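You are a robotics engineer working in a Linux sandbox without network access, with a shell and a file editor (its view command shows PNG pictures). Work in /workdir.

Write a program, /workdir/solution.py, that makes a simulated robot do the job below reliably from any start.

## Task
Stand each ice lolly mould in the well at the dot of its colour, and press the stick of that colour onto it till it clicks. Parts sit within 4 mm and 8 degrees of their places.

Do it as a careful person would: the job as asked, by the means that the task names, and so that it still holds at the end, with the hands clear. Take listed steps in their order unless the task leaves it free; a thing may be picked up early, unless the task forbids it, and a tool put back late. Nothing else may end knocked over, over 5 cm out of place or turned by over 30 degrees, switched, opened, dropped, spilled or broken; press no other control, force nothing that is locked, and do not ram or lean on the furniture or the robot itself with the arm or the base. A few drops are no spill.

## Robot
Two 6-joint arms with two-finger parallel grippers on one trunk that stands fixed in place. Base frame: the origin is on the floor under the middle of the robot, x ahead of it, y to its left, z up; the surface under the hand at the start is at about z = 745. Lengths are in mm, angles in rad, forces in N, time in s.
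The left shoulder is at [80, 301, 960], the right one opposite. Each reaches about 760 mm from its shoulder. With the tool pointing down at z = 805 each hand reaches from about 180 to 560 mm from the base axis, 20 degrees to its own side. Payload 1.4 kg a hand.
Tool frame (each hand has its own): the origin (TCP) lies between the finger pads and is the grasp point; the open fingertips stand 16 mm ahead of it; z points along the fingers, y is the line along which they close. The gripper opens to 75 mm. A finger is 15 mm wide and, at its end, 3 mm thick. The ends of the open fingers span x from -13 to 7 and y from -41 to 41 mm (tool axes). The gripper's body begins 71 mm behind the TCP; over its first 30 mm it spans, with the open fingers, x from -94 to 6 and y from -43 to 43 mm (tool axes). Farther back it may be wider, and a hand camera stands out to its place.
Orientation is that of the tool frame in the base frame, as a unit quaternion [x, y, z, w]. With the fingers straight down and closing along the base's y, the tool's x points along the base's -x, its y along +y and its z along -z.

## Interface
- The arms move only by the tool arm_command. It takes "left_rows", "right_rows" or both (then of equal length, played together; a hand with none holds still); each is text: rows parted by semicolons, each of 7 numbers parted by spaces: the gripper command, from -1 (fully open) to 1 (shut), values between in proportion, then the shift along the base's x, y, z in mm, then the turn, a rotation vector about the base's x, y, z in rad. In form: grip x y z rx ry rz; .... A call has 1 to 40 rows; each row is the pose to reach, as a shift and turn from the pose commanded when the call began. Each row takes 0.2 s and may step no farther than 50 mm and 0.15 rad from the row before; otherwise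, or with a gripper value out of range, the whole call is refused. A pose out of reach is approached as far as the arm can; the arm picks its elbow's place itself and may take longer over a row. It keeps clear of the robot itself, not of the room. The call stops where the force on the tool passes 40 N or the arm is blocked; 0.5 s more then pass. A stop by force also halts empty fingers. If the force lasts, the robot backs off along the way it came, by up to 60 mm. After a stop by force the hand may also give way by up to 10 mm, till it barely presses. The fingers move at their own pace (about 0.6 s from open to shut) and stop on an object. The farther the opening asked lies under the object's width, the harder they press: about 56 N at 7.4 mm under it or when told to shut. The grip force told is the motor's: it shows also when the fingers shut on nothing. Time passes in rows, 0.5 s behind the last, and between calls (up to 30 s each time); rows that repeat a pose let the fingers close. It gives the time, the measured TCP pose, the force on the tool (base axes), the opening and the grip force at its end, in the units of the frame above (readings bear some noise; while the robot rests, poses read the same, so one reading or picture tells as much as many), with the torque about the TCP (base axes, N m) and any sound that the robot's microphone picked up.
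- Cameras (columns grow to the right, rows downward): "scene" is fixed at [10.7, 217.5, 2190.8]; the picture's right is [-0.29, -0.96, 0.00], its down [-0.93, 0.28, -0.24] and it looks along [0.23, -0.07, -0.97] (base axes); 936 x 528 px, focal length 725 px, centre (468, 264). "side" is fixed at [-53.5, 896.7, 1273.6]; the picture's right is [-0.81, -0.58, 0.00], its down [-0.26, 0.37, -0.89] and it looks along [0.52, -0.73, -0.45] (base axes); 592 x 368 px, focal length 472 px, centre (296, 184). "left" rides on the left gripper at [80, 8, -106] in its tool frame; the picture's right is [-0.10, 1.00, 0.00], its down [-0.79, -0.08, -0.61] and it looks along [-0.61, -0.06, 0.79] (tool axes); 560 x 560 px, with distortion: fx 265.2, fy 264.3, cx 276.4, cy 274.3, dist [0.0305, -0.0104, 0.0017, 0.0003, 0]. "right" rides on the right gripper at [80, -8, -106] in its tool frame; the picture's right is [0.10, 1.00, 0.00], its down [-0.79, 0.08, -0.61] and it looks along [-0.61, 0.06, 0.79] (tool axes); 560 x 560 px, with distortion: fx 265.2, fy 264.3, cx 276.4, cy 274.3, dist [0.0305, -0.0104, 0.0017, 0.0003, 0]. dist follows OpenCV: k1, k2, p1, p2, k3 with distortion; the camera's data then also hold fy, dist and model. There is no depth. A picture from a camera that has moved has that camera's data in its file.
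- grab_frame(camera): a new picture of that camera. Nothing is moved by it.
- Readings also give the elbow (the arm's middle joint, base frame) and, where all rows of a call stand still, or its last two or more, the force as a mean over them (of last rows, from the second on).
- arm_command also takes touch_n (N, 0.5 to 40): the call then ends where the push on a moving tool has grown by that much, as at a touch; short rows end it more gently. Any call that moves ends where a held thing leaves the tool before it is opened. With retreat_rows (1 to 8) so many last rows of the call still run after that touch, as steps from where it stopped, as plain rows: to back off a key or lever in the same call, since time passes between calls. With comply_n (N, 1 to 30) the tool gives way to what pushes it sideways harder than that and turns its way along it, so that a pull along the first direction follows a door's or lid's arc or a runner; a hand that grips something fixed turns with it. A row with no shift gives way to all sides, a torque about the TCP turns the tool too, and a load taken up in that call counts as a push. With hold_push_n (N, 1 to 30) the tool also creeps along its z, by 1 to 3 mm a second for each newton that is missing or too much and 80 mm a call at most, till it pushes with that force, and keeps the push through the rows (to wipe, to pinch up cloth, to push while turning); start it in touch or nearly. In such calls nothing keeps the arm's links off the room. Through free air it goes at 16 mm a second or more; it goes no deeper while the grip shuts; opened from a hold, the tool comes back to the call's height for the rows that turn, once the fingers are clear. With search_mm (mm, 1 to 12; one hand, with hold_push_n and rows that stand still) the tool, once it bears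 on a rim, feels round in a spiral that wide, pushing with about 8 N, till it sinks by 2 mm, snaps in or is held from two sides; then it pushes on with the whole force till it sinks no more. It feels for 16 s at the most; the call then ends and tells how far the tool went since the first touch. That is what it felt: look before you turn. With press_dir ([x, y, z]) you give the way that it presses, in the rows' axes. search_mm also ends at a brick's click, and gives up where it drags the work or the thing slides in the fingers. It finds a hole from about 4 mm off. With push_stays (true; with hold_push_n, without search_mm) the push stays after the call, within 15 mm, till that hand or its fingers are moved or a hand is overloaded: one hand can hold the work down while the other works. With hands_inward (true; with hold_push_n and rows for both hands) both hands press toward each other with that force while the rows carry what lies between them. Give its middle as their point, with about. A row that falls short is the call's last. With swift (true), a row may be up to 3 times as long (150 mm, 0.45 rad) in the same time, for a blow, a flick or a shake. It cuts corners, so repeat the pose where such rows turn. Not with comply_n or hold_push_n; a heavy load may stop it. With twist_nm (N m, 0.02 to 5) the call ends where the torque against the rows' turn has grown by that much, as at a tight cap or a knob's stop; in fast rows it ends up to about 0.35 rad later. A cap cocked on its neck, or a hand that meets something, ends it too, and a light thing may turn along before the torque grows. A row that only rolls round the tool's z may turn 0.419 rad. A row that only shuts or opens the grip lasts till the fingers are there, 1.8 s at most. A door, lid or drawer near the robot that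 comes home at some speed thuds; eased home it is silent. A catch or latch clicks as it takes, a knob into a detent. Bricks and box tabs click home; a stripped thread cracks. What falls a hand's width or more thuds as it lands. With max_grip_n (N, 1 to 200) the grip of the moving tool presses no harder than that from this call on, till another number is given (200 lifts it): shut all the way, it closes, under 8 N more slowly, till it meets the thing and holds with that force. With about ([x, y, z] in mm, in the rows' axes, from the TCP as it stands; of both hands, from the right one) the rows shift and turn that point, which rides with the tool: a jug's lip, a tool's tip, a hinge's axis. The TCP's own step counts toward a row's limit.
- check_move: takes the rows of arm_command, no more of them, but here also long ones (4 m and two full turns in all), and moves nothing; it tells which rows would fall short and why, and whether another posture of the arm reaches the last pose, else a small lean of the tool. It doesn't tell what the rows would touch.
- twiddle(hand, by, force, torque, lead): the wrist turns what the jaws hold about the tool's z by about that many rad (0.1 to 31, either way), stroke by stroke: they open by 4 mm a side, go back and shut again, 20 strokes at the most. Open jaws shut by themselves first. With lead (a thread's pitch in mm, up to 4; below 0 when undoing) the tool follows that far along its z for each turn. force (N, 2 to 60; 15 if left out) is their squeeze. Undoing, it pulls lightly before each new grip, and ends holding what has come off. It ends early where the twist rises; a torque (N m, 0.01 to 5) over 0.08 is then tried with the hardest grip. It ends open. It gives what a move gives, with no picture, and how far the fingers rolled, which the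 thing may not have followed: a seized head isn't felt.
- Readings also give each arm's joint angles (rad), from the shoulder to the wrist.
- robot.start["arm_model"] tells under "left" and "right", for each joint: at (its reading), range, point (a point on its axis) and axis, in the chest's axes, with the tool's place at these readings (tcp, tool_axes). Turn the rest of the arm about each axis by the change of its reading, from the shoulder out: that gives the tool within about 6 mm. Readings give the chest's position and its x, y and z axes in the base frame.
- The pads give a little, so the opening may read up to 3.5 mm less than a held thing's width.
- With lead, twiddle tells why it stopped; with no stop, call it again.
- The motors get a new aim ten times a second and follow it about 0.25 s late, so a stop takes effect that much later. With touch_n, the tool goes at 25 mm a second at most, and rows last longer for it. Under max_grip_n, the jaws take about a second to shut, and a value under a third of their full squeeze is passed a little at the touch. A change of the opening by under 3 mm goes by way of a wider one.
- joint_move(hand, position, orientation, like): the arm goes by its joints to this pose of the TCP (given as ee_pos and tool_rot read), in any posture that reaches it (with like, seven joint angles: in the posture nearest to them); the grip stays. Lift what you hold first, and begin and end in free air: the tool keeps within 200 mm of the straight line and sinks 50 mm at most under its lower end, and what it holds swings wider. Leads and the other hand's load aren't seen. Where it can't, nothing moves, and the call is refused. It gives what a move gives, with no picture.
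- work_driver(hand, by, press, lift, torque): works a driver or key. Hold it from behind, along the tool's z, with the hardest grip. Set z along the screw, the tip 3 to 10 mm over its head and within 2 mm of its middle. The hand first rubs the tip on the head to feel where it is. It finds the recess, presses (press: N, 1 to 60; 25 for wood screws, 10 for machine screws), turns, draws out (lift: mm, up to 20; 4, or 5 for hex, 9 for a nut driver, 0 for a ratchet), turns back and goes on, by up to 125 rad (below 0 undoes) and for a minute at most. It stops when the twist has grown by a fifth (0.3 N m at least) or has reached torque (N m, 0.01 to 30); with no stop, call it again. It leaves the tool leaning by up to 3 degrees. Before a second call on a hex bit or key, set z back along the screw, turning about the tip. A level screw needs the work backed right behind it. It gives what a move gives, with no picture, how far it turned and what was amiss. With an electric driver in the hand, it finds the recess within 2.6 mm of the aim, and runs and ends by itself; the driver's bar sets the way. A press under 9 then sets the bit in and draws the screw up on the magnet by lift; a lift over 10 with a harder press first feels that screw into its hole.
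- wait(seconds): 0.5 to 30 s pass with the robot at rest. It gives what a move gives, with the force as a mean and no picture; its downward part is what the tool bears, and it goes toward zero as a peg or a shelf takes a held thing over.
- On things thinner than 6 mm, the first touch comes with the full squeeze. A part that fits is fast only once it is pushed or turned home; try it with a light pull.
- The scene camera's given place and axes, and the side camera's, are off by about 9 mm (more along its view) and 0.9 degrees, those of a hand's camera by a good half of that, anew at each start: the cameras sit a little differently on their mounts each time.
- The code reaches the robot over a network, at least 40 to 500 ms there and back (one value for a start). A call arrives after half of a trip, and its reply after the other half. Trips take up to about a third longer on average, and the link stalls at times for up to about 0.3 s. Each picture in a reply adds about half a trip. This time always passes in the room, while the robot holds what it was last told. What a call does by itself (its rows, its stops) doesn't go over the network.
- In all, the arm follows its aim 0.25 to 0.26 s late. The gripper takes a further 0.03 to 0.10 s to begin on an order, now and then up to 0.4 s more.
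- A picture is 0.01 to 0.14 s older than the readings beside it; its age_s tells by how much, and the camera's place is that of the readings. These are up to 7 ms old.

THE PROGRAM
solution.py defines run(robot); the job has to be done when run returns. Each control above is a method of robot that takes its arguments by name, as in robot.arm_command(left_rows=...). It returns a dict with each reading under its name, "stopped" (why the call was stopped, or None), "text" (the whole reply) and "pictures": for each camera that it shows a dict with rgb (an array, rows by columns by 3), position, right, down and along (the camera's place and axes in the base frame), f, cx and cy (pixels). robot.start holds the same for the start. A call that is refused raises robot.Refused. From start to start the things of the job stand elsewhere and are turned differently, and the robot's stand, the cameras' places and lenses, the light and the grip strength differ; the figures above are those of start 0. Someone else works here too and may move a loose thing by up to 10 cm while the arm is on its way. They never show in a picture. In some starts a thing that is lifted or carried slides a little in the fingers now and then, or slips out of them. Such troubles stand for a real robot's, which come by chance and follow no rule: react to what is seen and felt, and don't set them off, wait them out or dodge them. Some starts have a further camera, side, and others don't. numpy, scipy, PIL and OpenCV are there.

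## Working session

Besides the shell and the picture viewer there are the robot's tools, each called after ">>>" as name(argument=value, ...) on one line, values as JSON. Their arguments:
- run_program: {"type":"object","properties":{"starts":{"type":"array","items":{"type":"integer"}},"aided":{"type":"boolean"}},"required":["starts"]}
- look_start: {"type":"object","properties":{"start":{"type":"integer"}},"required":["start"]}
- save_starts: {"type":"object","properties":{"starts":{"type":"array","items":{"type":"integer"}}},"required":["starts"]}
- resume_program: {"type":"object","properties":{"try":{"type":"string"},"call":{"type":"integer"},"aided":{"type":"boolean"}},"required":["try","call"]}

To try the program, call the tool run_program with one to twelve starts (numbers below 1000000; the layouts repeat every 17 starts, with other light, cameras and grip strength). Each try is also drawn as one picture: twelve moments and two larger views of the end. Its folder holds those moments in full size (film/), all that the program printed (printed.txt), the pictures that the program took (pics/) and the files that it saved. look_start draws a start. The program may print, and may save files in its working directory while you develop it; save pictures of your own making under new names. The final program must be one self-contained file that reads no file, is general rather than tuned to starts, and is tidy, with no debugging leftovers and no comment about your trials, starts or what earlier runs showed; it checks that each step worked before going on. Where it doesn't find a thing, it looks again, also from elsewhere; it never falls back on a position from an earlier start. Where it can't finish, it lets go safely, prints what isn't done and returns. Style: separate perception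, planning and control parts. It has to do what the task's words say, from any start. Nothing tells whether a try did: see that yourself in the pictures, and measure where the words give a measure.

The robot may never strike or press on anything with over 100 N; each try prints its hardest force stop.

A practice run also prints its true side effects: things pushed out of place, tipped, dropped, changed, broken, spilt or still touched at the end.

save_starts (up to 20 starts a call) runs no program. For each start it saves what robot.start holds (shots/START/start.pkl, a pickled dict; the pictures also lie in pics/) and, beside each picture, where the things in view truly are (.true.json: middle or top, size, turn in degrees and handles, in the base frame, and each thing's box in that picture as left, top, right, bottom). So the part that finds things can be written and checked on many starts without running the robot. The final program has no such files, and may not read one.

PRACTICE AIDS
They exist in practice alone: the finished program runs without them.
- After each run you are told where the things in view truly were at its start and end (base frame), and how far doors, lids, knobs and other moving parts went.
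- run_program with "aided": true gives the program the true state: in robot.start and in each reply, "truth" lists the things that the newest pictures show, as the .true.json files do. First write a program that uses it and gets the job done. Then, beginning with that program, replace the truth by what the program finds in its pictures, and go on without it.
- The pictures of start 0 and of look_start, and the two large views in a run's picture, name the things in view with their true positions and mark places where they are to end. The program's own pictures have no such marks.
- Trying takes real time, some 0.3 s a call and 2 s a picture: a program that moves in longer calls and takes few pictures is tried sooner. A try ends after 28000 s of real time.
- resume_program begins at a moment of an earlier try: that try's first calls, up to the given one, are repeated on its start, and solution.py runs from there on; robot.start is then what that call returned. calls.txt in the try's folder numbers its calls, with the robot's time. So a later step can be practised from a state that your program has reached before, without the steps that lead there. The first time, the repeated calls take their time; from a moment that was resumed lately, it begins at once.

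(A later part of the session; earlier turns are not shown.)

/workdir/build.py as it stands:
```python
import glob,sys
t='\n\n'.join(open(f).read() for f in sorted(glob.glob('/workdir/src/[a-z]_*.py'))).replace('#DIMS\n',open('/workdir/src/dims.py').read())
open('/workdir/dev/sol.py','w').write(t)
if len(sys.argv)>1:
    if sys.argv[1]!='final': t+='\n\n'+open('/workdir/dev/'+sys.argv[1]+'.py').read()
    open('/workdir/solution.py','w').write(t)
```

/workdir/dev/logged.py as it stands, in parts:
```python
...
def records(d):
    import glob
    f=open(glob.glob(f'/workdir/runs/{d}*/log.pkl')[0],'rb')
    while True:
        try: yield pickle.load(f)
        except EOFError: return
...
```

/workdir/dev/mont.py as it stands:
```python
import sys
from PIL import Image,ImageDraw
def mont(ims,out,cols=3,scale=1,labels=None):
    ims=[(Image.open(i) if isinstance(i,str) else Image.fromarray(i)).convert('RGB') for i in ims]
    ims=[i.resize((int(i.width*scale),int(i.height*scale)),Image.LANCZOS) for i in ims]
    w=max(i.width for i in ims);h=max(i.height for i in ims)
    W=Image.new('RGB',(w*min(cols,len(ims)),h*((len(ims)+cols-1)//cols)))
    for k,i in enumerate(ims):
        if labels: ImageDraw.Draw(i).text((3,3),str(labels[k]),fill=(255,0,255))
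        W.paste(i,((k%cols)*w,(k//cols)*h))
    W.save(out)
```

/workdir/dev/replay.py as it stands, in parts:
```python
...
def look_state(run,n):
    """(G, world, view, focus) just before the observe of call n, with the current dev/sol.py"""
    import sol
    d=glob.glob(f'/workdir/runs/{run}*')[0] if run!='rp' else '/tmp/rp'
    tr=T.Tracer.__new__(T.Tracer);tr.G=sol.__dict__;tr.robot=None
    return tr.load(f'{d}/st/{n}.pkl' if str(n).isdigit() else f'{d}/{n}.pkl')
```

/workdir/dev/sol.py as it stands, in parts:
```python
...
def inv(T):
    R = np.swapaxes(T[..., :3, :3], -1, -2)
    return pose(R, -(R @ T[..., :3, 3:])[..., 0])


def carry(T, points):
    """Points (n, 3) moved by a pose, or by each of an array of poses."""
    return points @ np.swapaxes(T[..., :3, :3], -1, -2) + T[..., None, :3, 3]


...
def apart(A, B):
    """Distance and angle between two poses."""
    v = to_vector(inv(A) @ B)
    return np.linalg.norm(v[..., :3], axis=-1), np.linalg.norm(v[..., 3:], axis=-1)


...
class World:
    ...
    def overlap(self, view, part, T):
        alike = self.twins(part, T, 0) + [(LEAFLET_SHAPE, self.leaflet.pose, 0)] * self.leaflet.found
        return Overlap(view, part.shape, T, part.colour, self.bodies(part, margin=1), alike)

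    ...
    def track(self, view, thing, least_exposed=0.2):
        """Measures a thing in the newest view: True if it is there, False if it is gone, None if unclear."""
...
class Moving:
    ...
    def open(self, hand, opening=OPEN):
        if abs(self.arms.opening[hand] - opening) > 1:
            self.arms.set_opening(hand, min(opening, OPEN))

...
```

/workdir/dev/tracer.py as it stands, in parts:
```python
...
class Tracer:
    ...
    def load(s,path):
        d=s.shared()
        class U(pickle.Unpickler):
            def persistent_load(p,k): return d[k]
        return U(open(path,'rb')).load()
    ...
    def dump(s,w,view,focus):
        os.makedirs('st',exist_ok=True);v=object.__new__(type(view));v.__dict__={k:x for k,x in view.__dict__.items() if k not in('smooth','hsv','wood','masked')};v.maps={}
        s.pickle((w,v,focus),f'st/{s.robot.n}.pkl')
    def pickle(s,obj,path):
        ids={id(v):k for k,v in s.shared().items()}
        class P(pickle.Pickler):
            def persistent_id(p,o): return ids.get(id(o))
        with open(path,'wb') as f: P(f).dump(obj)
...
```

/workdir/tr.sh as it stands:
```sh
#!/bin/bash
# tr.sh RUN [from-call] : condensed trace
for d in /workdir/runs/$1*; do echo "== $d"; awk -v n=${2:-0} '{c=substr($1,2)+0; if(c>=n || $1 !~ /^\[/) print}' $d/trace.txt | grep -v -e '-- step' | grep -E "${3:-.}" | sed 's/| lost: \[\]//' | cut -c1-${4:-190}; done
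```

```bash
cd /workdir && export OMP_NUM_THREADS=1 OPENBLAS_NUM_THREADS=1 && python3 build.py && cat > dev/t70.py <<'EOF'
"""fit quality of held parts: support vs. error against the truth"""
import sys,glob,re,pickle,os
sys.path.insert(0,'/workdir/dev')
import numpy as np,sol
from replay import look_state
from logged import records
out=[]
for d in sys.argv[2:]:
    run=os.path.basename(d)
    ns=[int(m.group(1)) for l in open(d+'/trace.txt') if 'relerr' in l and (m:=re.match(r'\[(\d+)',l))]
    T={};cur={}
    for n,(name,k,r) in enumerate(records(run)):
        for t in r.get('truth') or []: cur[t['name'].replace(' lolly','')]=t
        if n in ns: T[n]=dict(cur)
    for n in ns:
        try: w,v,focus=look_state(run,n)
        except Exception as e: print(run,n,e);continue
        frame,part=focus
        a,b=T[n].get(str(frame).replace('stand','white stand')),T[n].get(str(part))
        c=lambda t,P:sol.carry(P,np.array([[0,0,{'stick':-9.,'mould':36,'stand':18}[t.kind]]]))[0]
        w.track(v,frame,0.1)
        fits=[];ag=w.agrees
        def agrees(view,th,fit,cov):
            r=ag(view,th,fit,cov);fits.append((r,fit.support,fit.count,w.overlap(view,th,fit.pose).filled));return r
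        w.agrees=agrees
        cam=w.cameras[v.camera].pose;before=sol.inv(cam)@part.pose
        e0=c(part,part.pose)-c(frame,frame.pose)-np.subtract(b['centre'],a['centre'])
        seen=w.track(v,part,0.1)
        e1=c(part,part.pose)-c(frame,frame.pose)-np.subtract(b['centre'],a['centre'])
        mm,an=sol.apart(before,sol.inv(w.cameras[v.camera].pose)@part.pose)
        out.append(dict(run=run,n=n,part=str(part),own=part.parent is w.tools[v.camera],seen=seen,fits=fits,e0=e0,e1=e1,mm=mm,deg=np.degrees(an)))
    print(run,len(out),flush=True)
pickle.dump(out,open(sys.argv[1],'wb'))
EOF
(python3 dev/t70.py /tmp/f1.pkl runs/032_* runs/030_* > /tmp/f1.txt 2>&1 &); timeout 550 python3 dev/t70.py /tmp/f2.pkl runs/025_* runs/026_* ; cat /tmp/f1.txt
```

```text
025_start12 40
025_start15 80
025_start24 120
025_start29 160
025_start32 200
025_start4 242
026_start10 286
026_start13 328
026_start16 370
026_start17 414
026_start5 458
026_start9 502
032_start55 42
032_start57 82
032_start58 248
032_start59 288
032_start63 328
032_start64 368
032_start66 408
030_start53 448
```

```bash
cd /workdir && cat > dev/t71.py <<'EOF'
import pickle,numpy as np
D=pickle.load(open('/tmp/f1.pkl','rb'))+pickle.load(open('/tmp/f2.pkl','rb'))
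for kind in('mould','stick'):
  for own in(True,False):
    print(kind,'own' if own else 'watcher')
    R=[d for d in D if kind in d['part'] and d['own']==own and d['fits'] and not (d['run']=='032_start58' and d['n']>184 and 'blue' in d['part'])]
    for lo,hi in((0,.45),(.45,.55),(.55,.65),(.65,.75),(.75,.85),(.85,1.01)):
        S=[d for d in R if lo<=d['fits'][-1][1]<hi]
        if S:
            f=lambda k:np.array([np.linalg.norm(d[k][:2]) for d in S])
            print('  s %.2f-%.2f n=%3d seen %3d jump %.1f (max %.1f) mm %.1f (max %.1f) deg err %.2f -> %.2f (max %.1f)'%(lo,hi,len(S),sum(bool(d['seen']) for d in S),np.median([d['mm'] for d in S]),max(d['mm'] for d in S),np.median([d['deg'] for d in S]),max(d['deg'] for d in S),f('e0').mean(),f('e1').mean(),f('e1').max()),{c:sum(c in d['part'] for d in S) for c in('red','orange','yellow','green','blue')})
for d in D:
    if d['fits'] and d['fits'][-1][1]<.65 and not (d['run']=='032_start58' and d['n']>184): print(d['run'],d['n'],d['part'],d['own'],d['seen'],[(round(f[1],2),f[2],round(f[3],2)) for f in d['fits']],'%.1f %.1f'%(d['mm'],d['deg']),d['e0'].round(1),d['e1'].round(1))
EOF
python3 dev/t71.py
```

```text
mould own
  s 0.45-0.55 n=  8 seen   7 jump 2.5 (max 5.9) mm 2.1 (max 4.5) deg err 8.00 -> 8.56 (max 45.8) {'red': 0, 'orange': 0, 'yellow': 1, 'green': 0, 'blue': 7}
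  s 0.55-0.65 n=  4 seen   4 jump 1.2 (max 5.9) mm 0.9 (max 4.5) deg err 11.83 -> 12.73 (max 42.5) {'red': 0, 'orange': 0, 'yellow': 3, 'green': 0, 'blue': 1}
  s 0.65-0.75 n= 78 seen  78 jump 0.7 (max 5.4) mm 0.5 (max 3.3) deg err 3.17 -> 3.19 (max 46.9) {'red': 5, 'orange': 24, 'yellow': 19, 'green': 19, 'blue': 11}
  s 0.75-0.85 n=116 seen 116 jump 0.5 (max 2.9) mm 0.4 (max 2.7) deg err 1.69 -> 1.71 (max 5.1) {'red': 31, 'orange': 16, 'yellow': 22, 'green': 21, 'blue': 26}
  s 0.85-1.01 n=  6 seen   6 jump 0.6 (max 1.9) mm 0.7 (max 1.2) deg err 7.35 -> 7.64 (max 32.9) {'red': 4, 'orange': 0, 'yellow': 2, 'green': 0, 'blue': 0}
mould watcher
  s 0.55-0.65 n=  1 seen   1 jump 3.9 (max 3.9) mm 0.6 (max 0.6) deg err 45.39 -> 47.29 (max 47.3) {'red': 0, 'orange': 0, 'yellow': 1, 'green': 0, 'blue': 0}
  s 0.65-0.75 n=  3 seen   3 jump 0.7 (max 5.6) mm 0.4 (max 2.0) deg err 3.18 -> 2.12 (max 3.8) {'red': 0, 'orange': 1, 'yellow': 0, 'green': 1, 'blue': 1}
  s 0.75-0.85 n= 17 seen  17 jump 0.9 (max 1.7) mm 0.2 (max 0.5) deg err 1.47 -> 1.24 (max 2.3) {'red': 0, 'orange': 7, 'yellow': 7, 'green': 3, 'blue': 0}
  s 0.85-1.01 n=191 seen 191 jump 0.9 (max 6.5) mm 0.2 (max 3.1) deg err 2.78 -> 2.48 (max 44.7) {'red': 40, 'orange': 32, 'yellow': 39, 'green': 36, 'blue': 44}
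stick own
  s 0.55-0.65 n=  1 seen   1 jump 0.8 (max 0.8) mm 1.1 (max 1.1) deg err 1.25 -> 1.56 (max 1.6) {'red': 0, 'orange': 0, 'yellow': 1, 'green': 0, 'blue': 0}
  s 0.65-0.75 n= 28 seen  28 jump 0.8 (max 2.3) mm 0.6 (max 2.9) deg err 5.29 -> 5.40 (max 63.7) {'red': 7, 'orange': 4, 'yellow': 7, 'green': 5, 'blue': 5}
  s 0.75-0.85 n=111 seen 111 jump 0.7 (max 4.6) mm 0.6 (max 3.0) deg err 2.49 -> 2.47 (max 88.8) {'red': 20, 'orange': 22, 'yellow': 24, 'green': 24, 'blue': 21}
  s 0.85-1.01 n= 63 seen  63 jump 0.9 (max 2.3) mm 0.5 (max 5.5) deg err 1.33 -> 1.33 (max 3.3) {'red': 13, 'orange': 14, 'yellow': 11, 'green': 12, 'blue': 13}
stick watcher
  s 0.55-0.65 n=  1 seen   1 jump 0.8 (max 0.8) mm 0.5 (max 0.5) deg err 1.71 -> 1.38 (max 1.4) {'red': 1, 'orange': 0, 'yellow': 0, 'green': 0, 'blue': 0}
  s 0.75-0.85 n=  8 seen   8 jump 0.4 (max 1.0) mm 0.6 (max 3.1) deg err 1.01 -> 0.85 (max 1.5) {'red': 3, 'orange': 0, 'yellow': 2, 'green': 2, 'blue': 1}
  s 0.85-1.01 n=193 seen 193 jump 1.1 (max 5.3) mm 0.4 (max 3.2) deg err 2.48 -> 2.06 (max 89.1) {'red': 36, 'orange': 40, 'yellow': 41, 'green': 39, 'blue': 37}
032_start57 88 yellow mould True True [(0.65, 158, np.float64(1.0))] 0.7 1.3 [ 0.5 -0.3  0.3] [ 0.6 -0.3  0.2]
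032_start58 149 blue mould True None [(0.44, 160, np.float64(0.83)), (0.48, 162, np.float64(0.83))] 0.0 0.0 [-0.8 -0.7 -1.3] [-0.8 -0.7 -1.3]
032_start58 152 blue mould True True [(0.5, 140, np.float64(0.89))] 5.9 4.5 [0.6 1.8 0.6] [-0.8 -0.8  1.8]
032_start58 158 blue mould True True [(0.53, 112, np.float64(0.88))] 4.4 3.7 [-1.2 -1.8  0.7] [-2.1 -3.6  1.3]
032_start58 164 blue mould True True [(0.51, 118, np.float64(0.86))] 2.1 1.7 [ 0.1 -2.5  0.5] [-0.3 -3.4  0.7]
032_start58 169 blue mould True True [(0.51, 101, np.float64(0.86))] 3.0 2.4 [ 0.3 -2.6  2.3] [-0.7 -3.7  2.1]
032_start58 175 blue mould True True [(0.51, 100, np.float64(0.86))] 1.7 1.3 [-0.5 -3.3  1.8] [-1.  -4.   1.6]
032_start58 179 blue mould True True [(0.53, 99, np.float64(0.87))] 4.1 3.1 [ 0.3 -3.4  1.2] [-1.1 -5.   0.7]
032_start66 249 yellow stick True True [(0.57, 74, np.float64(0.96))] 0.8 1.1 [ 0.2 -1.2 -0.6] [ 1.2 -1.1 -0.7]
026_start10 81 yellow mould True True [(0.58, 149, np.float64(1.0))] 0.7 0.4 [-37.9  19.6  -0.9] [-37.6  19.7  -1.2]
026_start10 95 yellow mould True True [(0.6, 150, np.float64(1.0))] 1.7 0.5 [0.4 0.  0.2] [ 1.4  0.2 -1. ]
026_start10 184 blue mould True True [(0.56, 149, np.float64(1.0))] 5.9 4.5 [ 3.2 -1.8 -6.4] [ 6.1 -1.7 -5.2]
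026_start13 419 red stick False True [(0.63, 75, np.float64(0.95))] 0.8 0.5 [-0.7 -1.5 -0.6] [-1.  -1.  -0.1]
026_start16 95 yellow mould True True [(0.49, 154, np.float64(0.98))] 1.8 0.7 [-39.6 -25.3  -6.9] [-38.2 -25.2  -7. ]
026_start16 96 yellow mould False True [(0.63, 93, np.float64(0.91))] 3.9 0.6 [-37.5 -25.5  -7. ] [-39.7 -25.8  -5.6]
```

```bash
cd /workdir && sed -n 175,532p src/g_planner.py
```

```text
    def refine(self, part, hand, grasps, least, rounds, extra=lambda grasps: 0, step=GENE_STEP):
        """The grasps, each changed a little to make its pick cheaper."""
        def cost_of(genes):
            tried = make_grasps(part.kind, genes)
            costs = tried["cost"] + self.rate_picks(part, hand, tried, least)
            near = costs < 1.14 * IMPOSSIBLE
            costs[~near] += 3 * IMPOSSIBLE
            if near.any():
                costs[near] += own_cost(part.kind, tried[near]) + extra(tried[near])
            return costs

        genes, costs = climb(self.random, grasps["genes"], cost_of, step, rounds)
        grasps = make_grasps(part.kind, genes)
        grasps["cost"] = costs
        return grasps

    def picks(self, part, hand, askew, least):
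        """The grasps that a hand can take or nearly take on a part where it lies, with their costs."""
        grasps = grasps_of(part.kind, askew)
        tools = part.pose @ grasps["pose"]
        grasps = grasps[(self.reach(hand, tools)[1] > -0.15) & (table_clearance(gripper_bodies(hand, tools, grasps["opening"])) > -9)]
        if len(grasps):
            grasps["cost"] += self.rate_picks(part, hand, grasps, least)
        return grasps

    def lift(self, part, hand, T, local, width, slack, searches):
        """Tool poses from T on that draw a held part out from where it lies, and their cost; or None.

        The genes are two shifts and turns about the TCP, and how far the way up then leans back toward the arm.
        The farther the part has come, the more room it wants. A part that is plugged into something goes straight out.
        """
        place, obstacles = T @ local, self.obstacles(part)
        axis = carry(place, np.outer(np.linspace(part.shape.low[2] + 8, part.shape.centre[2], 30), UP))
        around = [(shape, U, margin) for shape, U, margin in obstacles if place[2, 2] < 0.9 or shape.distance(carry(inv(U), axis)).min() > 0.5]
        plugged = len(around) < len(obstacles)
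        way = 74 * (place[:3, 2] if plugged else UP)
        first_gap = min(2.0, self.gaps([(part.shape, place[None], 0)], around)[0])

        def legs(genes, counts):
            found = [np.broadcast_to(T, (len(genes), 1, 4, 4))]
            rise = np.c_[way - np.outer(np.abs(genes[:, 12]), unit(T[:3, 2] * (1, 1, 0))), np.zeros((len(genes), 3))]
            for move, count in zip((genes[:, :6], genes[:, 6:12], rise), counts):
                v, start = move[:, None] * np.linspace(0, 1, count + 1)[1:, None], found[-1][:, -1:]
                turned = Rotation.from_rotvec(v[..., 3:].reshape(-1, 3)).as_matrix().reshape(-1, count, 3, 3)
                found.append(pose(turned @ start[..., :3, :3], start[..., :3, 3] + v[..., :3]))
            return np.concatenate(found[1:], 1)

        def cost_of(genes):
            tools = legs(genes, (6, 6, 14))
            joints, room = self.reach(hand, tools[:, 1::2])
            part_gaps = self.gaps([(part.shape, tools.reshape(-1, 4, 4) @ local, 0)], around, 7.0).reshape(len(genes), -1)
            gaps = self.arm_gaps(hand, joints.reshape(-1, 6), width, obstacles, 5.0).reshape(len(genes), -1)
            come = np.linalg.norm(carry(tools @ local - place, part.shape.centre[None])[..., 0, :], axis=-1)
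            tight = np.maximum(np.minimum(first_gap + 0.25 * come, 7) - part_gaps, 0) ** 2
            least = np.clip(GRAZING, first_gap - 1 - slack, first_gap - 1 - slack + 0.3 * come)
            faults = np.maximum(least - part_gaps, 0).sum(1) + np.maximum(-slack - gaps, 0).sum(1) + 200 * np.maximum(0.01 - room, 0).sum(1)
            return (barrier(-faults, 0) + 0.1 * tight.max(1) + 0.2 * tight.mean(1) + shortfall(np.maximum(gaps, 0), 5, 3).mean(1)
                    + shortfall(np.maximum(room.min(1), 0), 0.12, 1) + np.linalg.norm(genes / LIFT_STEP, axis=1) / 10)

        genes = np.outer((0,) if plugged else (0, 20, 45), np.eye(13)[12])
        costs = cost_of(genes)
        for search in range(0 if plugged else searches):
            if costs.min() > 0.8 + search / searches:
                count, rounds = (6, 14) if search else (3, 5)
                tried = 2 * LIFT_STEP * self.random.normal(size=(30 * count, 13)) * (self.random.random((30 * count, 13)) < 0.5)
                tried = np.vstack([genes[:3], tried + 9 * np.eye(13)[2]])
                found, found_costs = climb(self.random, tried[np.argsort(cost_of(tried))[:count]], cost_of, LIFT_STEP, rounds, 10)
                genes, costs = np.vstack([genes, found]), np.append(costs, found_costs)
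        return (legs(genes[[costs.argmin()]], (1, 1, 1))[0], costs.min()) if costs.min() < IMPOSSIBLE else None

    def options(self, part, hand, effort, finals):
        """Good grasps for a hand on a part, each with what it is likely to cost to get the part onto its seat."""
        least = LEAST_GAPS[effort]
        picks = np.concatenate([self.picks(part, hand, askew, least) for askew in (False, True)])
        if not len(picks):
            return picks
        seeds = varied(picks, 10)
        if effort:
            seeds = varied(self.refine(part, hand, varied(picks, 70, 0.3), least, 10, step=1.6 * GENE_STEP), 16, 0.2)
        if not finals:
            return self.refine(part, hand, seeds, least, 8)
        best = {h: grasps["cost"].min() if len(grasps) else IMPOSSIBLE for h, grasps in finals.items()}

        def onward(grasps):
            passed = np.where(np.isin(grasps["hold"], PASSING_HOLDS[part.kind]), HANDOVER_COST + best[OTHER[hand]], IMPOSSIBLE)
            return np.minimum(self.seatings(part, hand, grasps)[0], np.minimum(passed, ASIDE_COST + min(best.values())))

        picks = picks[picks["cost"] < 1.06 * IMPOSSIBLE]
        if len(picks):
            picks["cost"] += onward(picks)
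        return self.refine(part, hand, np.concatenate([seeds, varied(picks, 6)]), least, 8, onward)

    def fetch(self, part, effort=0, aside=False, limit=IMPOSSIBLE):
        """The best pick of a part that leads on to its seat, or only out of the way; or None if none costs less than the limit."""
        finals = None if aside else {h: self.finals(part, h)[:0 if self.world.plugged_in(part) else None] for h in HANDS}
        options = [(h, grasp) for h in HANDS if not self.world.held(h) for grasp in varied(self.options(part, h, effort, finals), 6, 0.3)]
        best = None
        for hand, grasp in sorted(options, key=lambda option: option[1]["cost"])[:8]:
            if grasp["cost"] + 0.5 > limit:
                break
            lift = self.lift(part, hand, part.pose @ grasp["pose"], inv(grasp["pose"]), grasp["width"], 0.5 - LEAST_GAPS[effort], 3)
            if lift and grasp["cost"] + lift[1] < limit:
                limit = grasp["cost"] + lift[1]
                best = Pick(hand, grasp, limit, LEAST_GAPS[effort])
        return best

    def adjust(self, part, pick):
        """A pick's grasp, fitted to what a near look has shown; or None."""
        genes = pick.grasp["genes"]
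        grasp = self.refine(part, pick.hand, pick.grasp[None], pick.least - 0.5, 6,
                            lambda grasps: 0.15 * (((grasps["genes"] - genes) / (GENE_STEP + 1e-9)) ** 2).sum(1), 0.5 * GENE_STEP)[0]
        return grasp if grasp["cost"] < IMPOSSIBLE else None

    # ---- putting down

    def seatings(self, part, hand, grasps, least=1.5):
        """For each grasp, the cost of setting the part on its seat and which way round it then goes."""
        frame, local = self.world.seat(part)
        costs = np.full((2, len(grasps)), 2 * IMPOSSIBLE)
        fit = (grasps["hold"] < SEATING_HOLDS) & (grasps["held"][:, 2, 2] < -0.2)
        for k, way in enumerate(WAYS_ROUND if fit.any() else ()):
            tools, width = frame.pose @ local @ way @ grasps["held"][fit], grasps["width"][fit]
            stations = [(tools, width + SPARE)] + [(shift(z=h) @ tools, width) for h in (35, ENTRY_HEIGHT[part.kind])]
            stations += [(tools @ shift(z=-back), width + SPARE) for back in (15, 40)]
            lean = np.arccos(np.clip(-tools[:, 2, 2], -1, 1))
            end_on = ramp(unit(tools[:, :3, :3] @ MOUNTS[hand][:3, 3])[:, 2], 0.88, 1)
            costs[k, fit] = (self.rate_stations(hand, stations, self.obstacles(part), least) + 1.5 * grasps["hold"][fit] + end_on
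                             + 3 * (lean / MOST_LEAN[part.kind]) ** 2 + barrier(MOST_LEAN[part.kind] + 0.1 * (1.5 - least) - lean, 0))
        return costs.min(0), costs.argmin(0)

    def finals(self, part, hand):
        """The grasps with which a hand can set a part on its seat, with their costs."""
        grasps = grasps_of(part.kind)
        grasps = varied(grasps[grasps["hold"] < SEATING_HOLDS], 150, 0.12)
        grasps["cost"] += self.seatings(part, hand, grasps)[0]
        return grasps[grasps["cost"] < IMPOSSIBLE]

    def in_the_way(self, part):
        """The loose parts that lie where a part has to go."""
        frame, local = self.world.seat(part)
        path = [(part.shape, np.array([frame.pose @ local @ shift(z=z) for z in (0, 35, 70)]), 0)]
        return [other for other in self.world.parts if other.found and other is not part and other.parent is None
                and clearance(path, [(other.shape, other.pose, 0)]).min() < 14]

    def free_place(self, part, hand, grasp):
        """A resting pose for a held part on a free spot of the table that both hands reach; or None."""
        rests = RESTS[part.kind]
        if part.kind == "stick":
            rests = rests[np.abs(rests[:, 2, 2]) < 0.5]
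        rests = np.concatenate([rests, HALF_TURN @ rests, rests @ HALF_TURN])
        spots = np.array(list(itertools.product(range(250, 460, 40), range(-360, 480, 40), [0])), float)
        for shape, T, _ in self.world.bodies(part):
            spots = spots[shape.distance(carry(inv(T), spots + (TABLE_Z + 15) * UP)) > 68]
        poses = (pose(p=spots)[:, None] @ rests).reshape(-1, 4, 4)
        poses[:, 2, 3] += TABLE_Z + 1 - carry(poses, part.shape.corners[::2])[..., 2].min(1)
        centres = carry(poses, part.shape.centre[None])[:, 0]
        poses[:, :2, 3] += poses[:, :2, 3] - centres[:, :2]
        costs = np.linalg.norm(centres[:, :2] - (350, 0.5 * self.world.stand.pose[1, 3]), axis=1) / 90
        costs += (centres[:, 2] - TABLE_Z) / 4 if part.kind == "stick" else 8 * (poses[:, 2, 2] < 0.9)
        costs += barrier(self.reach(hand, poses @ grasp["held"])[1], 0.1)
        order = np.argsort(costs)[:min(6000, (costs < IMPOSSIBLE).sum())]
        order = order[table_clearance(gripper_bodies(hand, poses[order] @ grasp["held"], grasp["width"] + 16)) > 0][:300]
        if not len(order):
            return None
        tools = poses[order] @ grasp["held"]
        stations = [(T, grasp["width"] + 16) for T in (tools, shift(z=50) @ tools, tools @ shift(z=-40))]
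        costs = costs[order] + self.rate_stations(hand, stations, self.obstacles(part), 0)
        return poses[order[costs.argmin()]] if costs.min() < IMPOSSIBLE else None

    def way_down(self, part, hand):
        """The tool pose straight under the present one at which a held part or the gripper comes to rest on something."""
        tool = self.world.tools[hand]
        poses = pose(p=np.outer(np.arange(0, 400, 2), -UP)) @ tool.pose
        gaps = self.gaps(gripper_bodies(hand, poses, tool.gap) + [(part.shape, poses @ part.local, 0)], self.obstacles(part))
        return poses[np.argmax((gaps < 1) | (self.reach(hand, poses)[1] < 0.02))]

    # ---- moving the rack

    def carrying(self, ways):
        """How a hand can take the rack along one of some ways, rather by the bridge that gets higher; or None."""
        rack, options = self.world.rack, []
        obstacles = self.obstacles(rack, *self.world.in_rack())
        for way in ways:
            least = min(10, clearance([(rack.shape, np.array([on_table(rack.pose), way[-1]]), 0)], obstacles).min() - 6)
            for hand in HANDS if clearance([(rack.shape, way, 0)], obstacles).min() > least else ():
                grasps = varied(self.picks(rack, hand, False, LEAST_GAPS[0]), 60, 0.15)
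                if len(grasps):
                    stations = [(way[-1] @ grasps["held"] @ shift(z=-back), grasps["opening"]) for back in (0, STANDOFF)]
                    stations += [(T @ grasps["held"], grasps["width"]) for T in way]
                    costs = grasps["cost"] + self.rate_stations(hand, stations, obstacles, LEAST_GAPS[0])
                    costs += shortfall((way[:, None] @ grasps["held"])[..., 2, 3].max(0) - TABLE_Z, 150, 10)
                    options.append(Shifting(hand, grasps[costs.argmin()], way, costs.min()))
        return min((option for option in options if option.cost < IMPOSSIBLE), key=lambda option: option.cost, default=None)

    def shifting(self, place):
        """How a hand can carry the rack to a place, just over the table, with the turn last or first; or None."""
        start = on_table(self.world.rack.pose)
        corners = pose(start[:3, :3], place[:3, 3]), pose(place[:3, :3], start[:3, 3])
        return self.carrying([lines_through(start, [shift(z=6) @ T for T in (start, corner, place)] + [place], 25) for corner in corners])

    def tipping(self, part):
        """How a hand can tip the rack up on one end and back, so that a part in it slides clear of the bridges; or None."""
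        start, angles = on_table(self.world.rack.pose), TIPPED * (1 - np.abs(np.linspace(-1, 1, 11)))
        ends = [end for end in (-1, 1) if end * (inv(start) @ part.pose)[1, 3] < RACK["row"] + RACK["deck"] / 2]
        return self.carrying([start @ shift(y=end * RACK["y"] / 2) @ turn(0, -end * angles) @ shift(y=-end * RACK["y"] / 2) for end in ends])

    def easing(self, part, tipping_cost):
        """A shifting of the rack that makes a part in it or by it much easier to pick; or None.

        The rack goes to a free spot, or it is tipped, after which the pick is taken to cost as much as given.
        """
        world, rack = self.world, self.world.rack
        pick = self.fetch(part, 0, True) if rack.found else None
        limit, load, best = pick.cost - 2.5 if pick else 12.0, world.in_rack(), None
        tipping = self.tipping(part) if part in load and limit > tipping_cost else None
        limit = tipping_cost if tipping else limit
        spots = np.array(list(itertools.product((350, 390), range(-440, 200, 40), [TABLE_Z])), float)
        for shape, T, _ in world.bodies(rack, *load):
            spots = spots[shape.distance(carry(inv(T), spots + 15 * UP)) > rack.shape.radius + 12]
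        spots = spots[np.argsort(np.linalg.norm(spots - rack.pose[:3, 3] - (0, -40, 0), axis=1))][:12:4]
        for spot in spots if rack.found else ():
            for yaw in (0, 50, -50, 90, -90, 140, -140) if part in load else (0,):
                place = pose(p=spot) @ turn(2, rad(yaw)) @ pose(on_table(rack.pose)[:3, :3])
                shifting = self.shifting(place) if limit > 1.5 else None
                if shifting:
                    with world.supposing([rack, *load], place @ inv(rack.pose)):
                        pick = self.fetch(part, 0, True, limit)
                    if pick:
                        limit, best = pick.cost - 1, shifting
            if best:
                break
        return best or tipping

    def restoring(self):
        """A shifting of the rack back to its place, or as near to it as there is room; or None."""
        places = (shift(x, y) @ self.world.rack_place for x, y in ((0, 0), (-15, 0), (0, -15), (0, 15), (-15, -15), (15, 0)))
        return next(filter(None, map(self.shifting, places)), None)

    # ---- drawing a far part nearer with another part

    def too_far(self, part):
        nearest = min(np.linalg.norm((part.pose[:3, 3] - shoulder)[:2]) for shoulder in SHOULDERS.values())
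        return part.sure and nearest > 690 and not self.fetch(part, 0, True, 7.0)

    def raking(self, far, rake, hand, grasps):
        """With which of the grasps and along which tool poses the rake's low end, set down behind a far part, draws it nearer; or None."""
        outward, count = far.pose[:3, 3] - SHOULDERS[hand], 6000
        ray = on_table(pose(p=far.pose[:3, 3]) @ turn(2, np.arctan2(outward[1], outward[0])))
        behind = carry(inv(ray) @ far.pose, far.shape.corners[np.abs(far.shape.corners[:, 2]) < 8])[:, 0].max() + 10
        grasps = grasps[self.random.integers(len(grasps), size=count)]
        yaw, tilt, roll = (self.random.uniform(a, b, count) for a, b in ((-0.35, 0.35), (0.6, 1.5), (-2, 2)))
        tools = tool_pose((0, 0, 0), yaw, tilt) @ turn(2, roll)
        points = carry(tools @ inv(grasps["held"]), rake.shape.cloud[::len(rake.shape.cloud) // 200])
        lowest = points[np.arange(count), points[..., 2].argmin(1)]
        hook = np.where(points[..., 2] < lowest[:, 2:] + 12, points[..., 0], np.inf)
        near = hook.min(1)
        face = np.where(hook < near[:, None] + 6, points[..., 1], np.nan)
        left, right = np.nanmax(face, 1), np.nanmin(face, 1)
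        tools[:, :3, 3] = np.c_[behind - near, -(left + right) / 2, 13 - lowest[:, 2]]
        ways = np.array([ray @ shift(x, 0, z) @ tools for x, z in ((-25, 50), (0, 26), (0, 0), (-40, 0), (-80, 0), (-80, 60))])
        costs = grasps["cost"] + ((lowest[:, 0] - near) / 10) ** 2 + shortfall(left - right, 25, 2)
        costs += 3 * ramp(np.abs((ways[2] @ inv(grasps["held"]))[:, 2, 2]), 0.8, 0.3)
        costs += self.rate_stations(hand, [(T, grasps["width"]) for T in ways], self.obstacles(rake), 4)
        for k in np.argsort(costs)[:min(20, (costs < IMPOSSIBLE).sum())]:
            moved = [(rake.shape, ways[:, k] @ inv(grasps["held"][k]), 0), (far.shape, ways[:, k] @ inv(ways[2, k]) @ far.pose, 0)]
            if clearance(moved, self.obstacles(rake, far))[2:].min() > 4:
                return Raking(grasps[k], ways[:, k], costs[k])
        return None

    def fetch_rake(self, far, rakes):
        """The best of some parts to draw a far part nearer with, and its pick; or None."""
        options = []
        for rake, hand in itertools.product(rakes, HANDS):
            grasps = self.picks(rake, hand, False, LEAST_GAPS[0])
            grasps = varied(grasps[grasps["cost"] < 6], 25, 0.2)
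            raking = len(grasps) and self.raking(far, rake, hand, grasps)
            grasp = raking.grasp if raking else None
            lift = raking and self.lift(rake, hand, rake.pose @ grasp["pose"], inv(grasp["pose"]), grasp["width"], -1, 1)
            if lift:
                options.append((raking.cost + lift[1] + 3 * rake.home, rake, Pick(hand, grasp, grasp["cost"] + lift[1], LEAST_GAPS[0])))
        return min(options, key=lambda option: option[0])[1:] if options else None

    # ---- from one hand to the other

    def takers(self, hand, grasp, options):
        """Those options for the other hand that keep clear of a hand's grasp, as the one comes and shuts and the other opens and goes."""
        options = options[options["held"][:, :3, 2] @ grasp["held"][:3, 2] < 0.4]
        options["opening"] = np.minimum(options["width"] + 20, OPEN)
        gap = np.full(len(options), 12.0)
        coming = [(back, "opening", 0, 0) for back in (0, 20, STANDOFF)]
        going = [(0, "width", away, spare) for away, spare in ((0, 0), (0, 14), (20, 14), (45, 14))]
        for back, fingers, away, spare in coming + going:
            alive = gap > 3
            if alive.any():
                giving = gripper_bodies(hand, grasp["held"] @ shift(z=-away), grasp["width"] + spare)
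                taking = gripper_bodies(OTHER[hand], options["held"][alive] @ shift(z=-back), options[fingers][alive])
                gap[alive] = np.minimum(gap[alive], clearance(taking, giving, 12.0, 3))
        options["cost"] += shortfall(gap, 11, 5)
        return options[gap > 3]

    def meeting(self, part, hand, grasp, taken):
        """A pose of the part in the air where both hands can hold it, and its cost; or None."""
        places = np.array(list(itertools.product((320, 390), (-90, 0, 90), (880, 940))), float)
        poses = (pose(p=places)[:, None] @ self.turns).reshape(-1, 4, 4)
        costs = (poses[:, 2, 3] - 880) / 200
        holds = ((hand, grasp["held"]), (OTHER[hand], taken["held"]))
        for (h, G), back in itertools.product(holds, (0, STANDOFF)):
            joints, room = self.reach(h, poses @ G @ shift(z=-back))
            costs = costs + 0.3 * (((joints - EASY_JOINTS) / (3, 2, 2, 1.5, 1.3, 2.2)) ** 2).sum(1)
            poses, costs = poses[room > 0.15], costs[room > 0.15]
        order = np.argsort(costs)[:80]
        if not len(order):
            return None
        poses, costs, obstacles, arms = poses[order], costs[order], self.obstacles(part), {}
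        for h, G in holds:
            joints = inverse(h, poses @ G)[0]
            arms[h] = (gripper_bodies(h, poses @ G, 40.0), link_bodies(h, joints))
            for back in (0, STANDOFF):
                costs += barrier(self.arm_gaps(h, inverse(h, poses @ G @ shift(z=-back))[0], 50.0, obstacles, 25.0), 20)
        for h in HANDS:
            costs += barrier(clearance(arms[h][1], arms[OTHER[h]][0] + arms[OTHER[h]][1]), 15)
        return (poses[costs.argmin()], costs.min()) if costs.min() < IMPOSSIBLE else None

    def handover(self, part, hand, grasp, count, finals):
        """The first of so many hand-overs that end in a grasp fit for the seat; or None."""
        options = finals[OTHER[hand]]
        if count > 1:
            spare = grasps_of(part.kind)
            options = varied(spare[np.isin(spare["hold"], PASSING_HOLDS[part.kind])], 120, 0.4)
        best = None
        for taken in varied(self.takers(hand, grasp, options), 4, 0.5):
            if best and taken["cost"] + HANDOVER_COST > best.cost:
                break
            rest = self.handover(part, OTHER[hand], taken, count - 1, finals) if count > 1 else Handover(None, None, 0)
            meeting = rest and self.meeting(part, hand, grasp, taken)
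            if meeting:
                found = Handover(taken, meeting[0], HANDOVER_COST - 1 + taken["cost"] + 0.5 * meeting[1] + rest.cost)
                best = found if best is None or found.cost < best.cost else best
        return best

    def onward(self, part, hand, aside=False):
        """What to do next with a held part: a Seating, a Handover or a Laying; or None."""
        grasp, moves = grasp_as_held(part, self.world.tools[hand].gap + 1), []
        if not aside:
            costs, ways = self.seatings(part, hand, grasp[None], 0.0)
            if costs[0] < IMPOSSIBLE:
                return Seating(WAYS_ROUND[ways[0]], costs[0])
        if self.world.entered(part):
            return None
        if not aside:
            finals = {h: self.finals(part, h) for h in HANDS}
            for count in (1, 2) if part.kind == "stick" or part.pose[2, 2] < 0.9 else ():
                move = None if moves else self.handover(part, hand, grasp, count, finals)
                moves += [move] * bool(move)
        if not moves:
            place = self.free_place(part, hand, grasp)
            moves += [Laying(place, ASIDE_COST)] * (place is not None)
        return moves[0] if moves else None
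```

```bash
cd /workdir && ./tr.sh 032 0 'SHIFT|TROUBLE|END|EASING|easing|SEARCH|LAY|SETDOWN|RAKE' 200 | grep -v "doesn't go into" ; rm -f v/a.png; python3 dev/ends.py 032
```

```text
== /workdir/runs/032_start55
[154 t311 r493] FETCH RAKE for orange stick
[165 t341 r527] RAKE orange stick at [ 803. -259.  762.] true [789.0, -245.0, 762.0] tilt 106 with blue stick right room [40.  17.2 18.  58.  98.  93.1]
[170 t356 r553] LAY blue stick at [332.   -7.3 766.5]
[177 t371 r573] SEARCH orange stick
[321 t640 r920] SEARCH orange stick
[379 t758 r1076] EASING orange stick
[379 t758 r1077]   easing False
[434 t868 r1207] END cpu 129 rss 614 []
== /workdir/runs/032_start57
[238 t582 r811] EASING green stick
[238 t582 r813]   easing False
[253 t626 r847] LAY green stick at [324.5 114.5 760.5]
[306 t738 r1000] EASING yellow stick
[306 t738 r1001]   easing False
[354 t851 r1134] EASING blue stick
[354 t851 r1140]   easing True
[354 t851 r1140] SHIFT RACK tilt0 right c3.7 from [514.7 -31.9] to [390. -80.] turn 0 load ['blue stick']
[370 t896 r1174] SEARCH blue stick
[442 t1087 r1407] SHIFT RACK tilt0 right c3.7 from [392.6 -79. ] to [518.4 -28.8] turn 0 load []
[461 t1132 r1450] END cpu 138 rss 617 []
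== /workdir/runs/032_start58
[22 t51 r121] SEARCH blue mould
[550 t946 r1456] LAY blue mould at [290. 200. 746.]
[655 t1154 r1746] EASING yellow stick
[655 t1154 r1747]   easing False
[706 t1254 r1874] EASING green stick
[706 t1254 r1876]   easing False
[786 t1432 r2096] END cpu 141 rss 448 ['blue mould', 'blue stick']
== /workdir/runs/032_start59
[337 t638 r914] EASING blue stick
[337 t638 r922]   easing True
[337 t638 r922] SHIFT RACK tilt0 right c3.9 from [566.  -61.2] to [ 390. -120.] turn 0 load ['blue stick']
[352 t684 r965] SEARCH blue stick
[424 t826 r1125] SHIFT RACK tilt0 right c3.9 from [ 389.2 -123.4] to [565.2 -61.9] turn 0 load []
[446 t873 r1163] END cpu 121 rss 451 []
== /workdir/runs/032_start63
[22 t52 r120] SEARCH orange mould
[29 t88 r152] SEARCH green mould
[319 t666 r894] EASING yellow stick
[319 t666 r943]   easing True
[319 t666 r943] SHIFT RACK tilt42 right c1.6 from [ 504.2 -110.7] to [ 504.2 -110.7] turn 0 load ['yellow stick']
[335 t732 r993] SEARCH yellow stick
[398 t874 r1147] END cpu 153 rss 454 []
== /workdir/runs/032_start64
[309 t666 r905] EASING blue stick
[309 t666 r966]   easing True
[309 t666 r966] SHIFT RACK tilt42 right c2.0 from [522.7 -77.6] to [522.7 -77.6] turn 0 load ['blue stick']
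[324 t735 r1015] SEARCH blue stick
[393 t901 r1192] END cpu 176 rss 471 []
== /workdir/runs/032_start66
[49 t140 r251] SEARCH green stick
[166 t419 r604] FETCH RAKE for orange stick
[176 t452 r639] RAKE orange stick at [781. -48. 761.] true [786.0, -64.0, 762.0] tilt 106 with yellow stick right room [39.7 15.6 15.3 55.2 95.1 93.6]
[181 t472 r672] LAY yellow stick at [256.6  76.2 766.5]
[188 t491 r691] SEARCH orange stick
[312 t782 r1036] EASING orange stick
[312 t782 r1037]   easing False
[326 t820 r1068] LAY orange stick at [324.5  74.5 760.5]
[332 t835 r1083] SEARCH orange stick
[386 t978 r1289] EASING blue stick
[386 t978 r1395]   easing True
[386 t978 r1395] SHIFT RACK tilt0 right c3.5 from [507.8 -67.4] to [ 350. -200.] turn 90 load ['blue stick']
[400 t1048 r1457] SEARCH blue stick
[469 t1262 r1734] SHIFT RACK tilt0 right c3.5 from [ 349.7 -203.6] to [507.6 -68.1] turn 89 load []
[489 t1319 r1782] END cpu 338 rss 585 []
```

View /workdir/v/a.png

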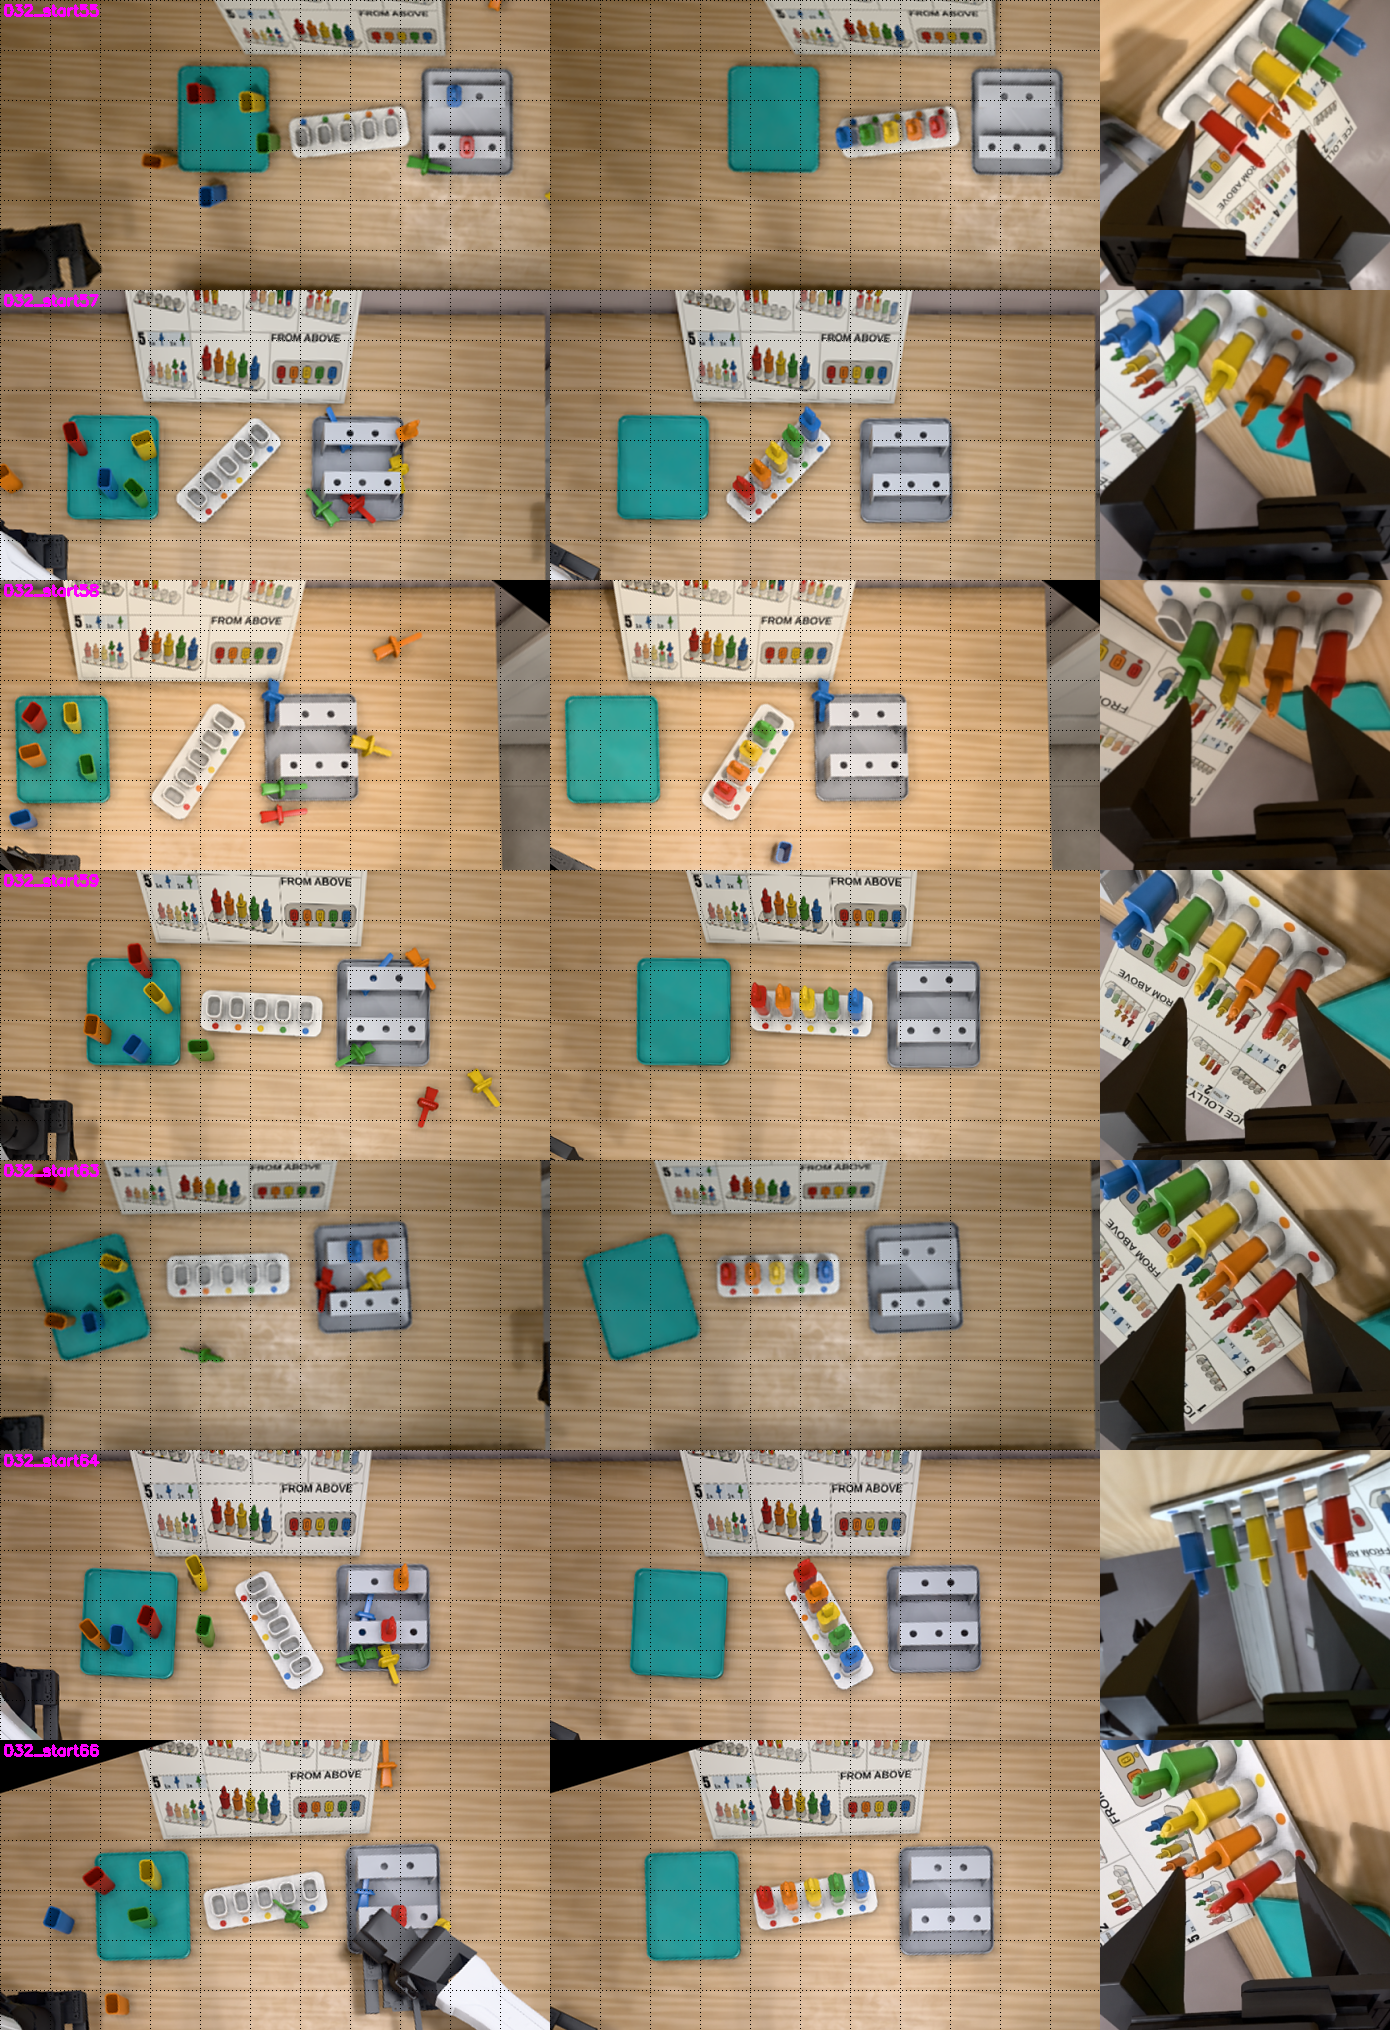

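```bash
cd /workdir && cat dev/ends.py; ls runs/032_start63
```

```text
"""ends.py PREFIX: first/last scene frames and last near look of each run"""
import sys,glob,json
sys.path.insert(0,'/workdir/dev')
import numpy as np,cv2
from PIL import Image
from mont import mont
ims=[]
for d in sorted(sum((glob.glob(f'/workdir/runs/{p}*') for p in sys.argv[1:]),[])):
    f=sorted(glob.glob(d+'/film/*.png'));a,b=(np.array(Image.open(x).convert('RGB')) for x in (f[0],f[-1]))
    j=json.load(open(sorted(glob.glob(d+'/pics/*scene.json'))[0]));j=j.get('camera',j) if isinstance(j.get('camera'),dict) else j
    R=np.array([j['right'],j['down'],j['along']]);s=a.shape[1]/(2*j['cx'])
    X,Y=np.meshgrid(np.linspace(800,220,290),np.linspace(700,-400,550),indexing='ij')
    P=(np.stack([X,Y,X*0+760],-1)-j['position'])@R.T;px=((P[...,:2]/P[...,2:]*j['f']+(j['cx'],j['cy']))*s).astype(np.float32)
    w=[cv2.remap(i,px[...,0],px[...,1],cv2.INTER_CUBIC) for i in (a,b)]
    for i in w:
        for x in range(0,550,50): i[::4,x]=0
        for y in range(0,290,50): i[y,::4]=0
    last=sorted(glob.glob(d+'/pics/*left.png')+glob.glob(d+'/pics/*right.png'),key=lambda p:int(p.split('/')[-1].split('_')[0]))[-1]
    n=cv2.resize(np.array(Image.open(last).convert('RGB'))[100:460,100:460],(290,290),interpolation=cv2.INTER_AREA)
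    im=np.ascontiguousarray(np.hstack(w+[n]));cv2.putText(im,d.split('/')[-1],(3,15),0,.5,(255,0,255),2);ims.append(im)
Image.fromarray(np.vstack(ims)).save('/workdir/v/a.png')
calls.txt
ck0.pkl
ck102.pkl
ck119.pkl
ck129.pkl
ck144.pkl
ck154.pkl
ck168.pkl
ck180.pkl
ck193.pkl
ck213.pkl
ck22.pkl
ck228.pkl
ck250.pkl
ck261.pkl
ck282.pkl
ck29.pkl
ck298.pkl
ck319.pkl
ck331.pkl
ck335.pkl
ck343.pkl
ck356.pkl
ck368.pkl
ck37.pkl
ck389.pkl
ck397.pkl
ck49.pkl
ck64.pkl
ck74.pkl
ck92.pkl
film
film.png
log.pkl
ov
pics
printed.txt
solution.py
st
trace.txt
```

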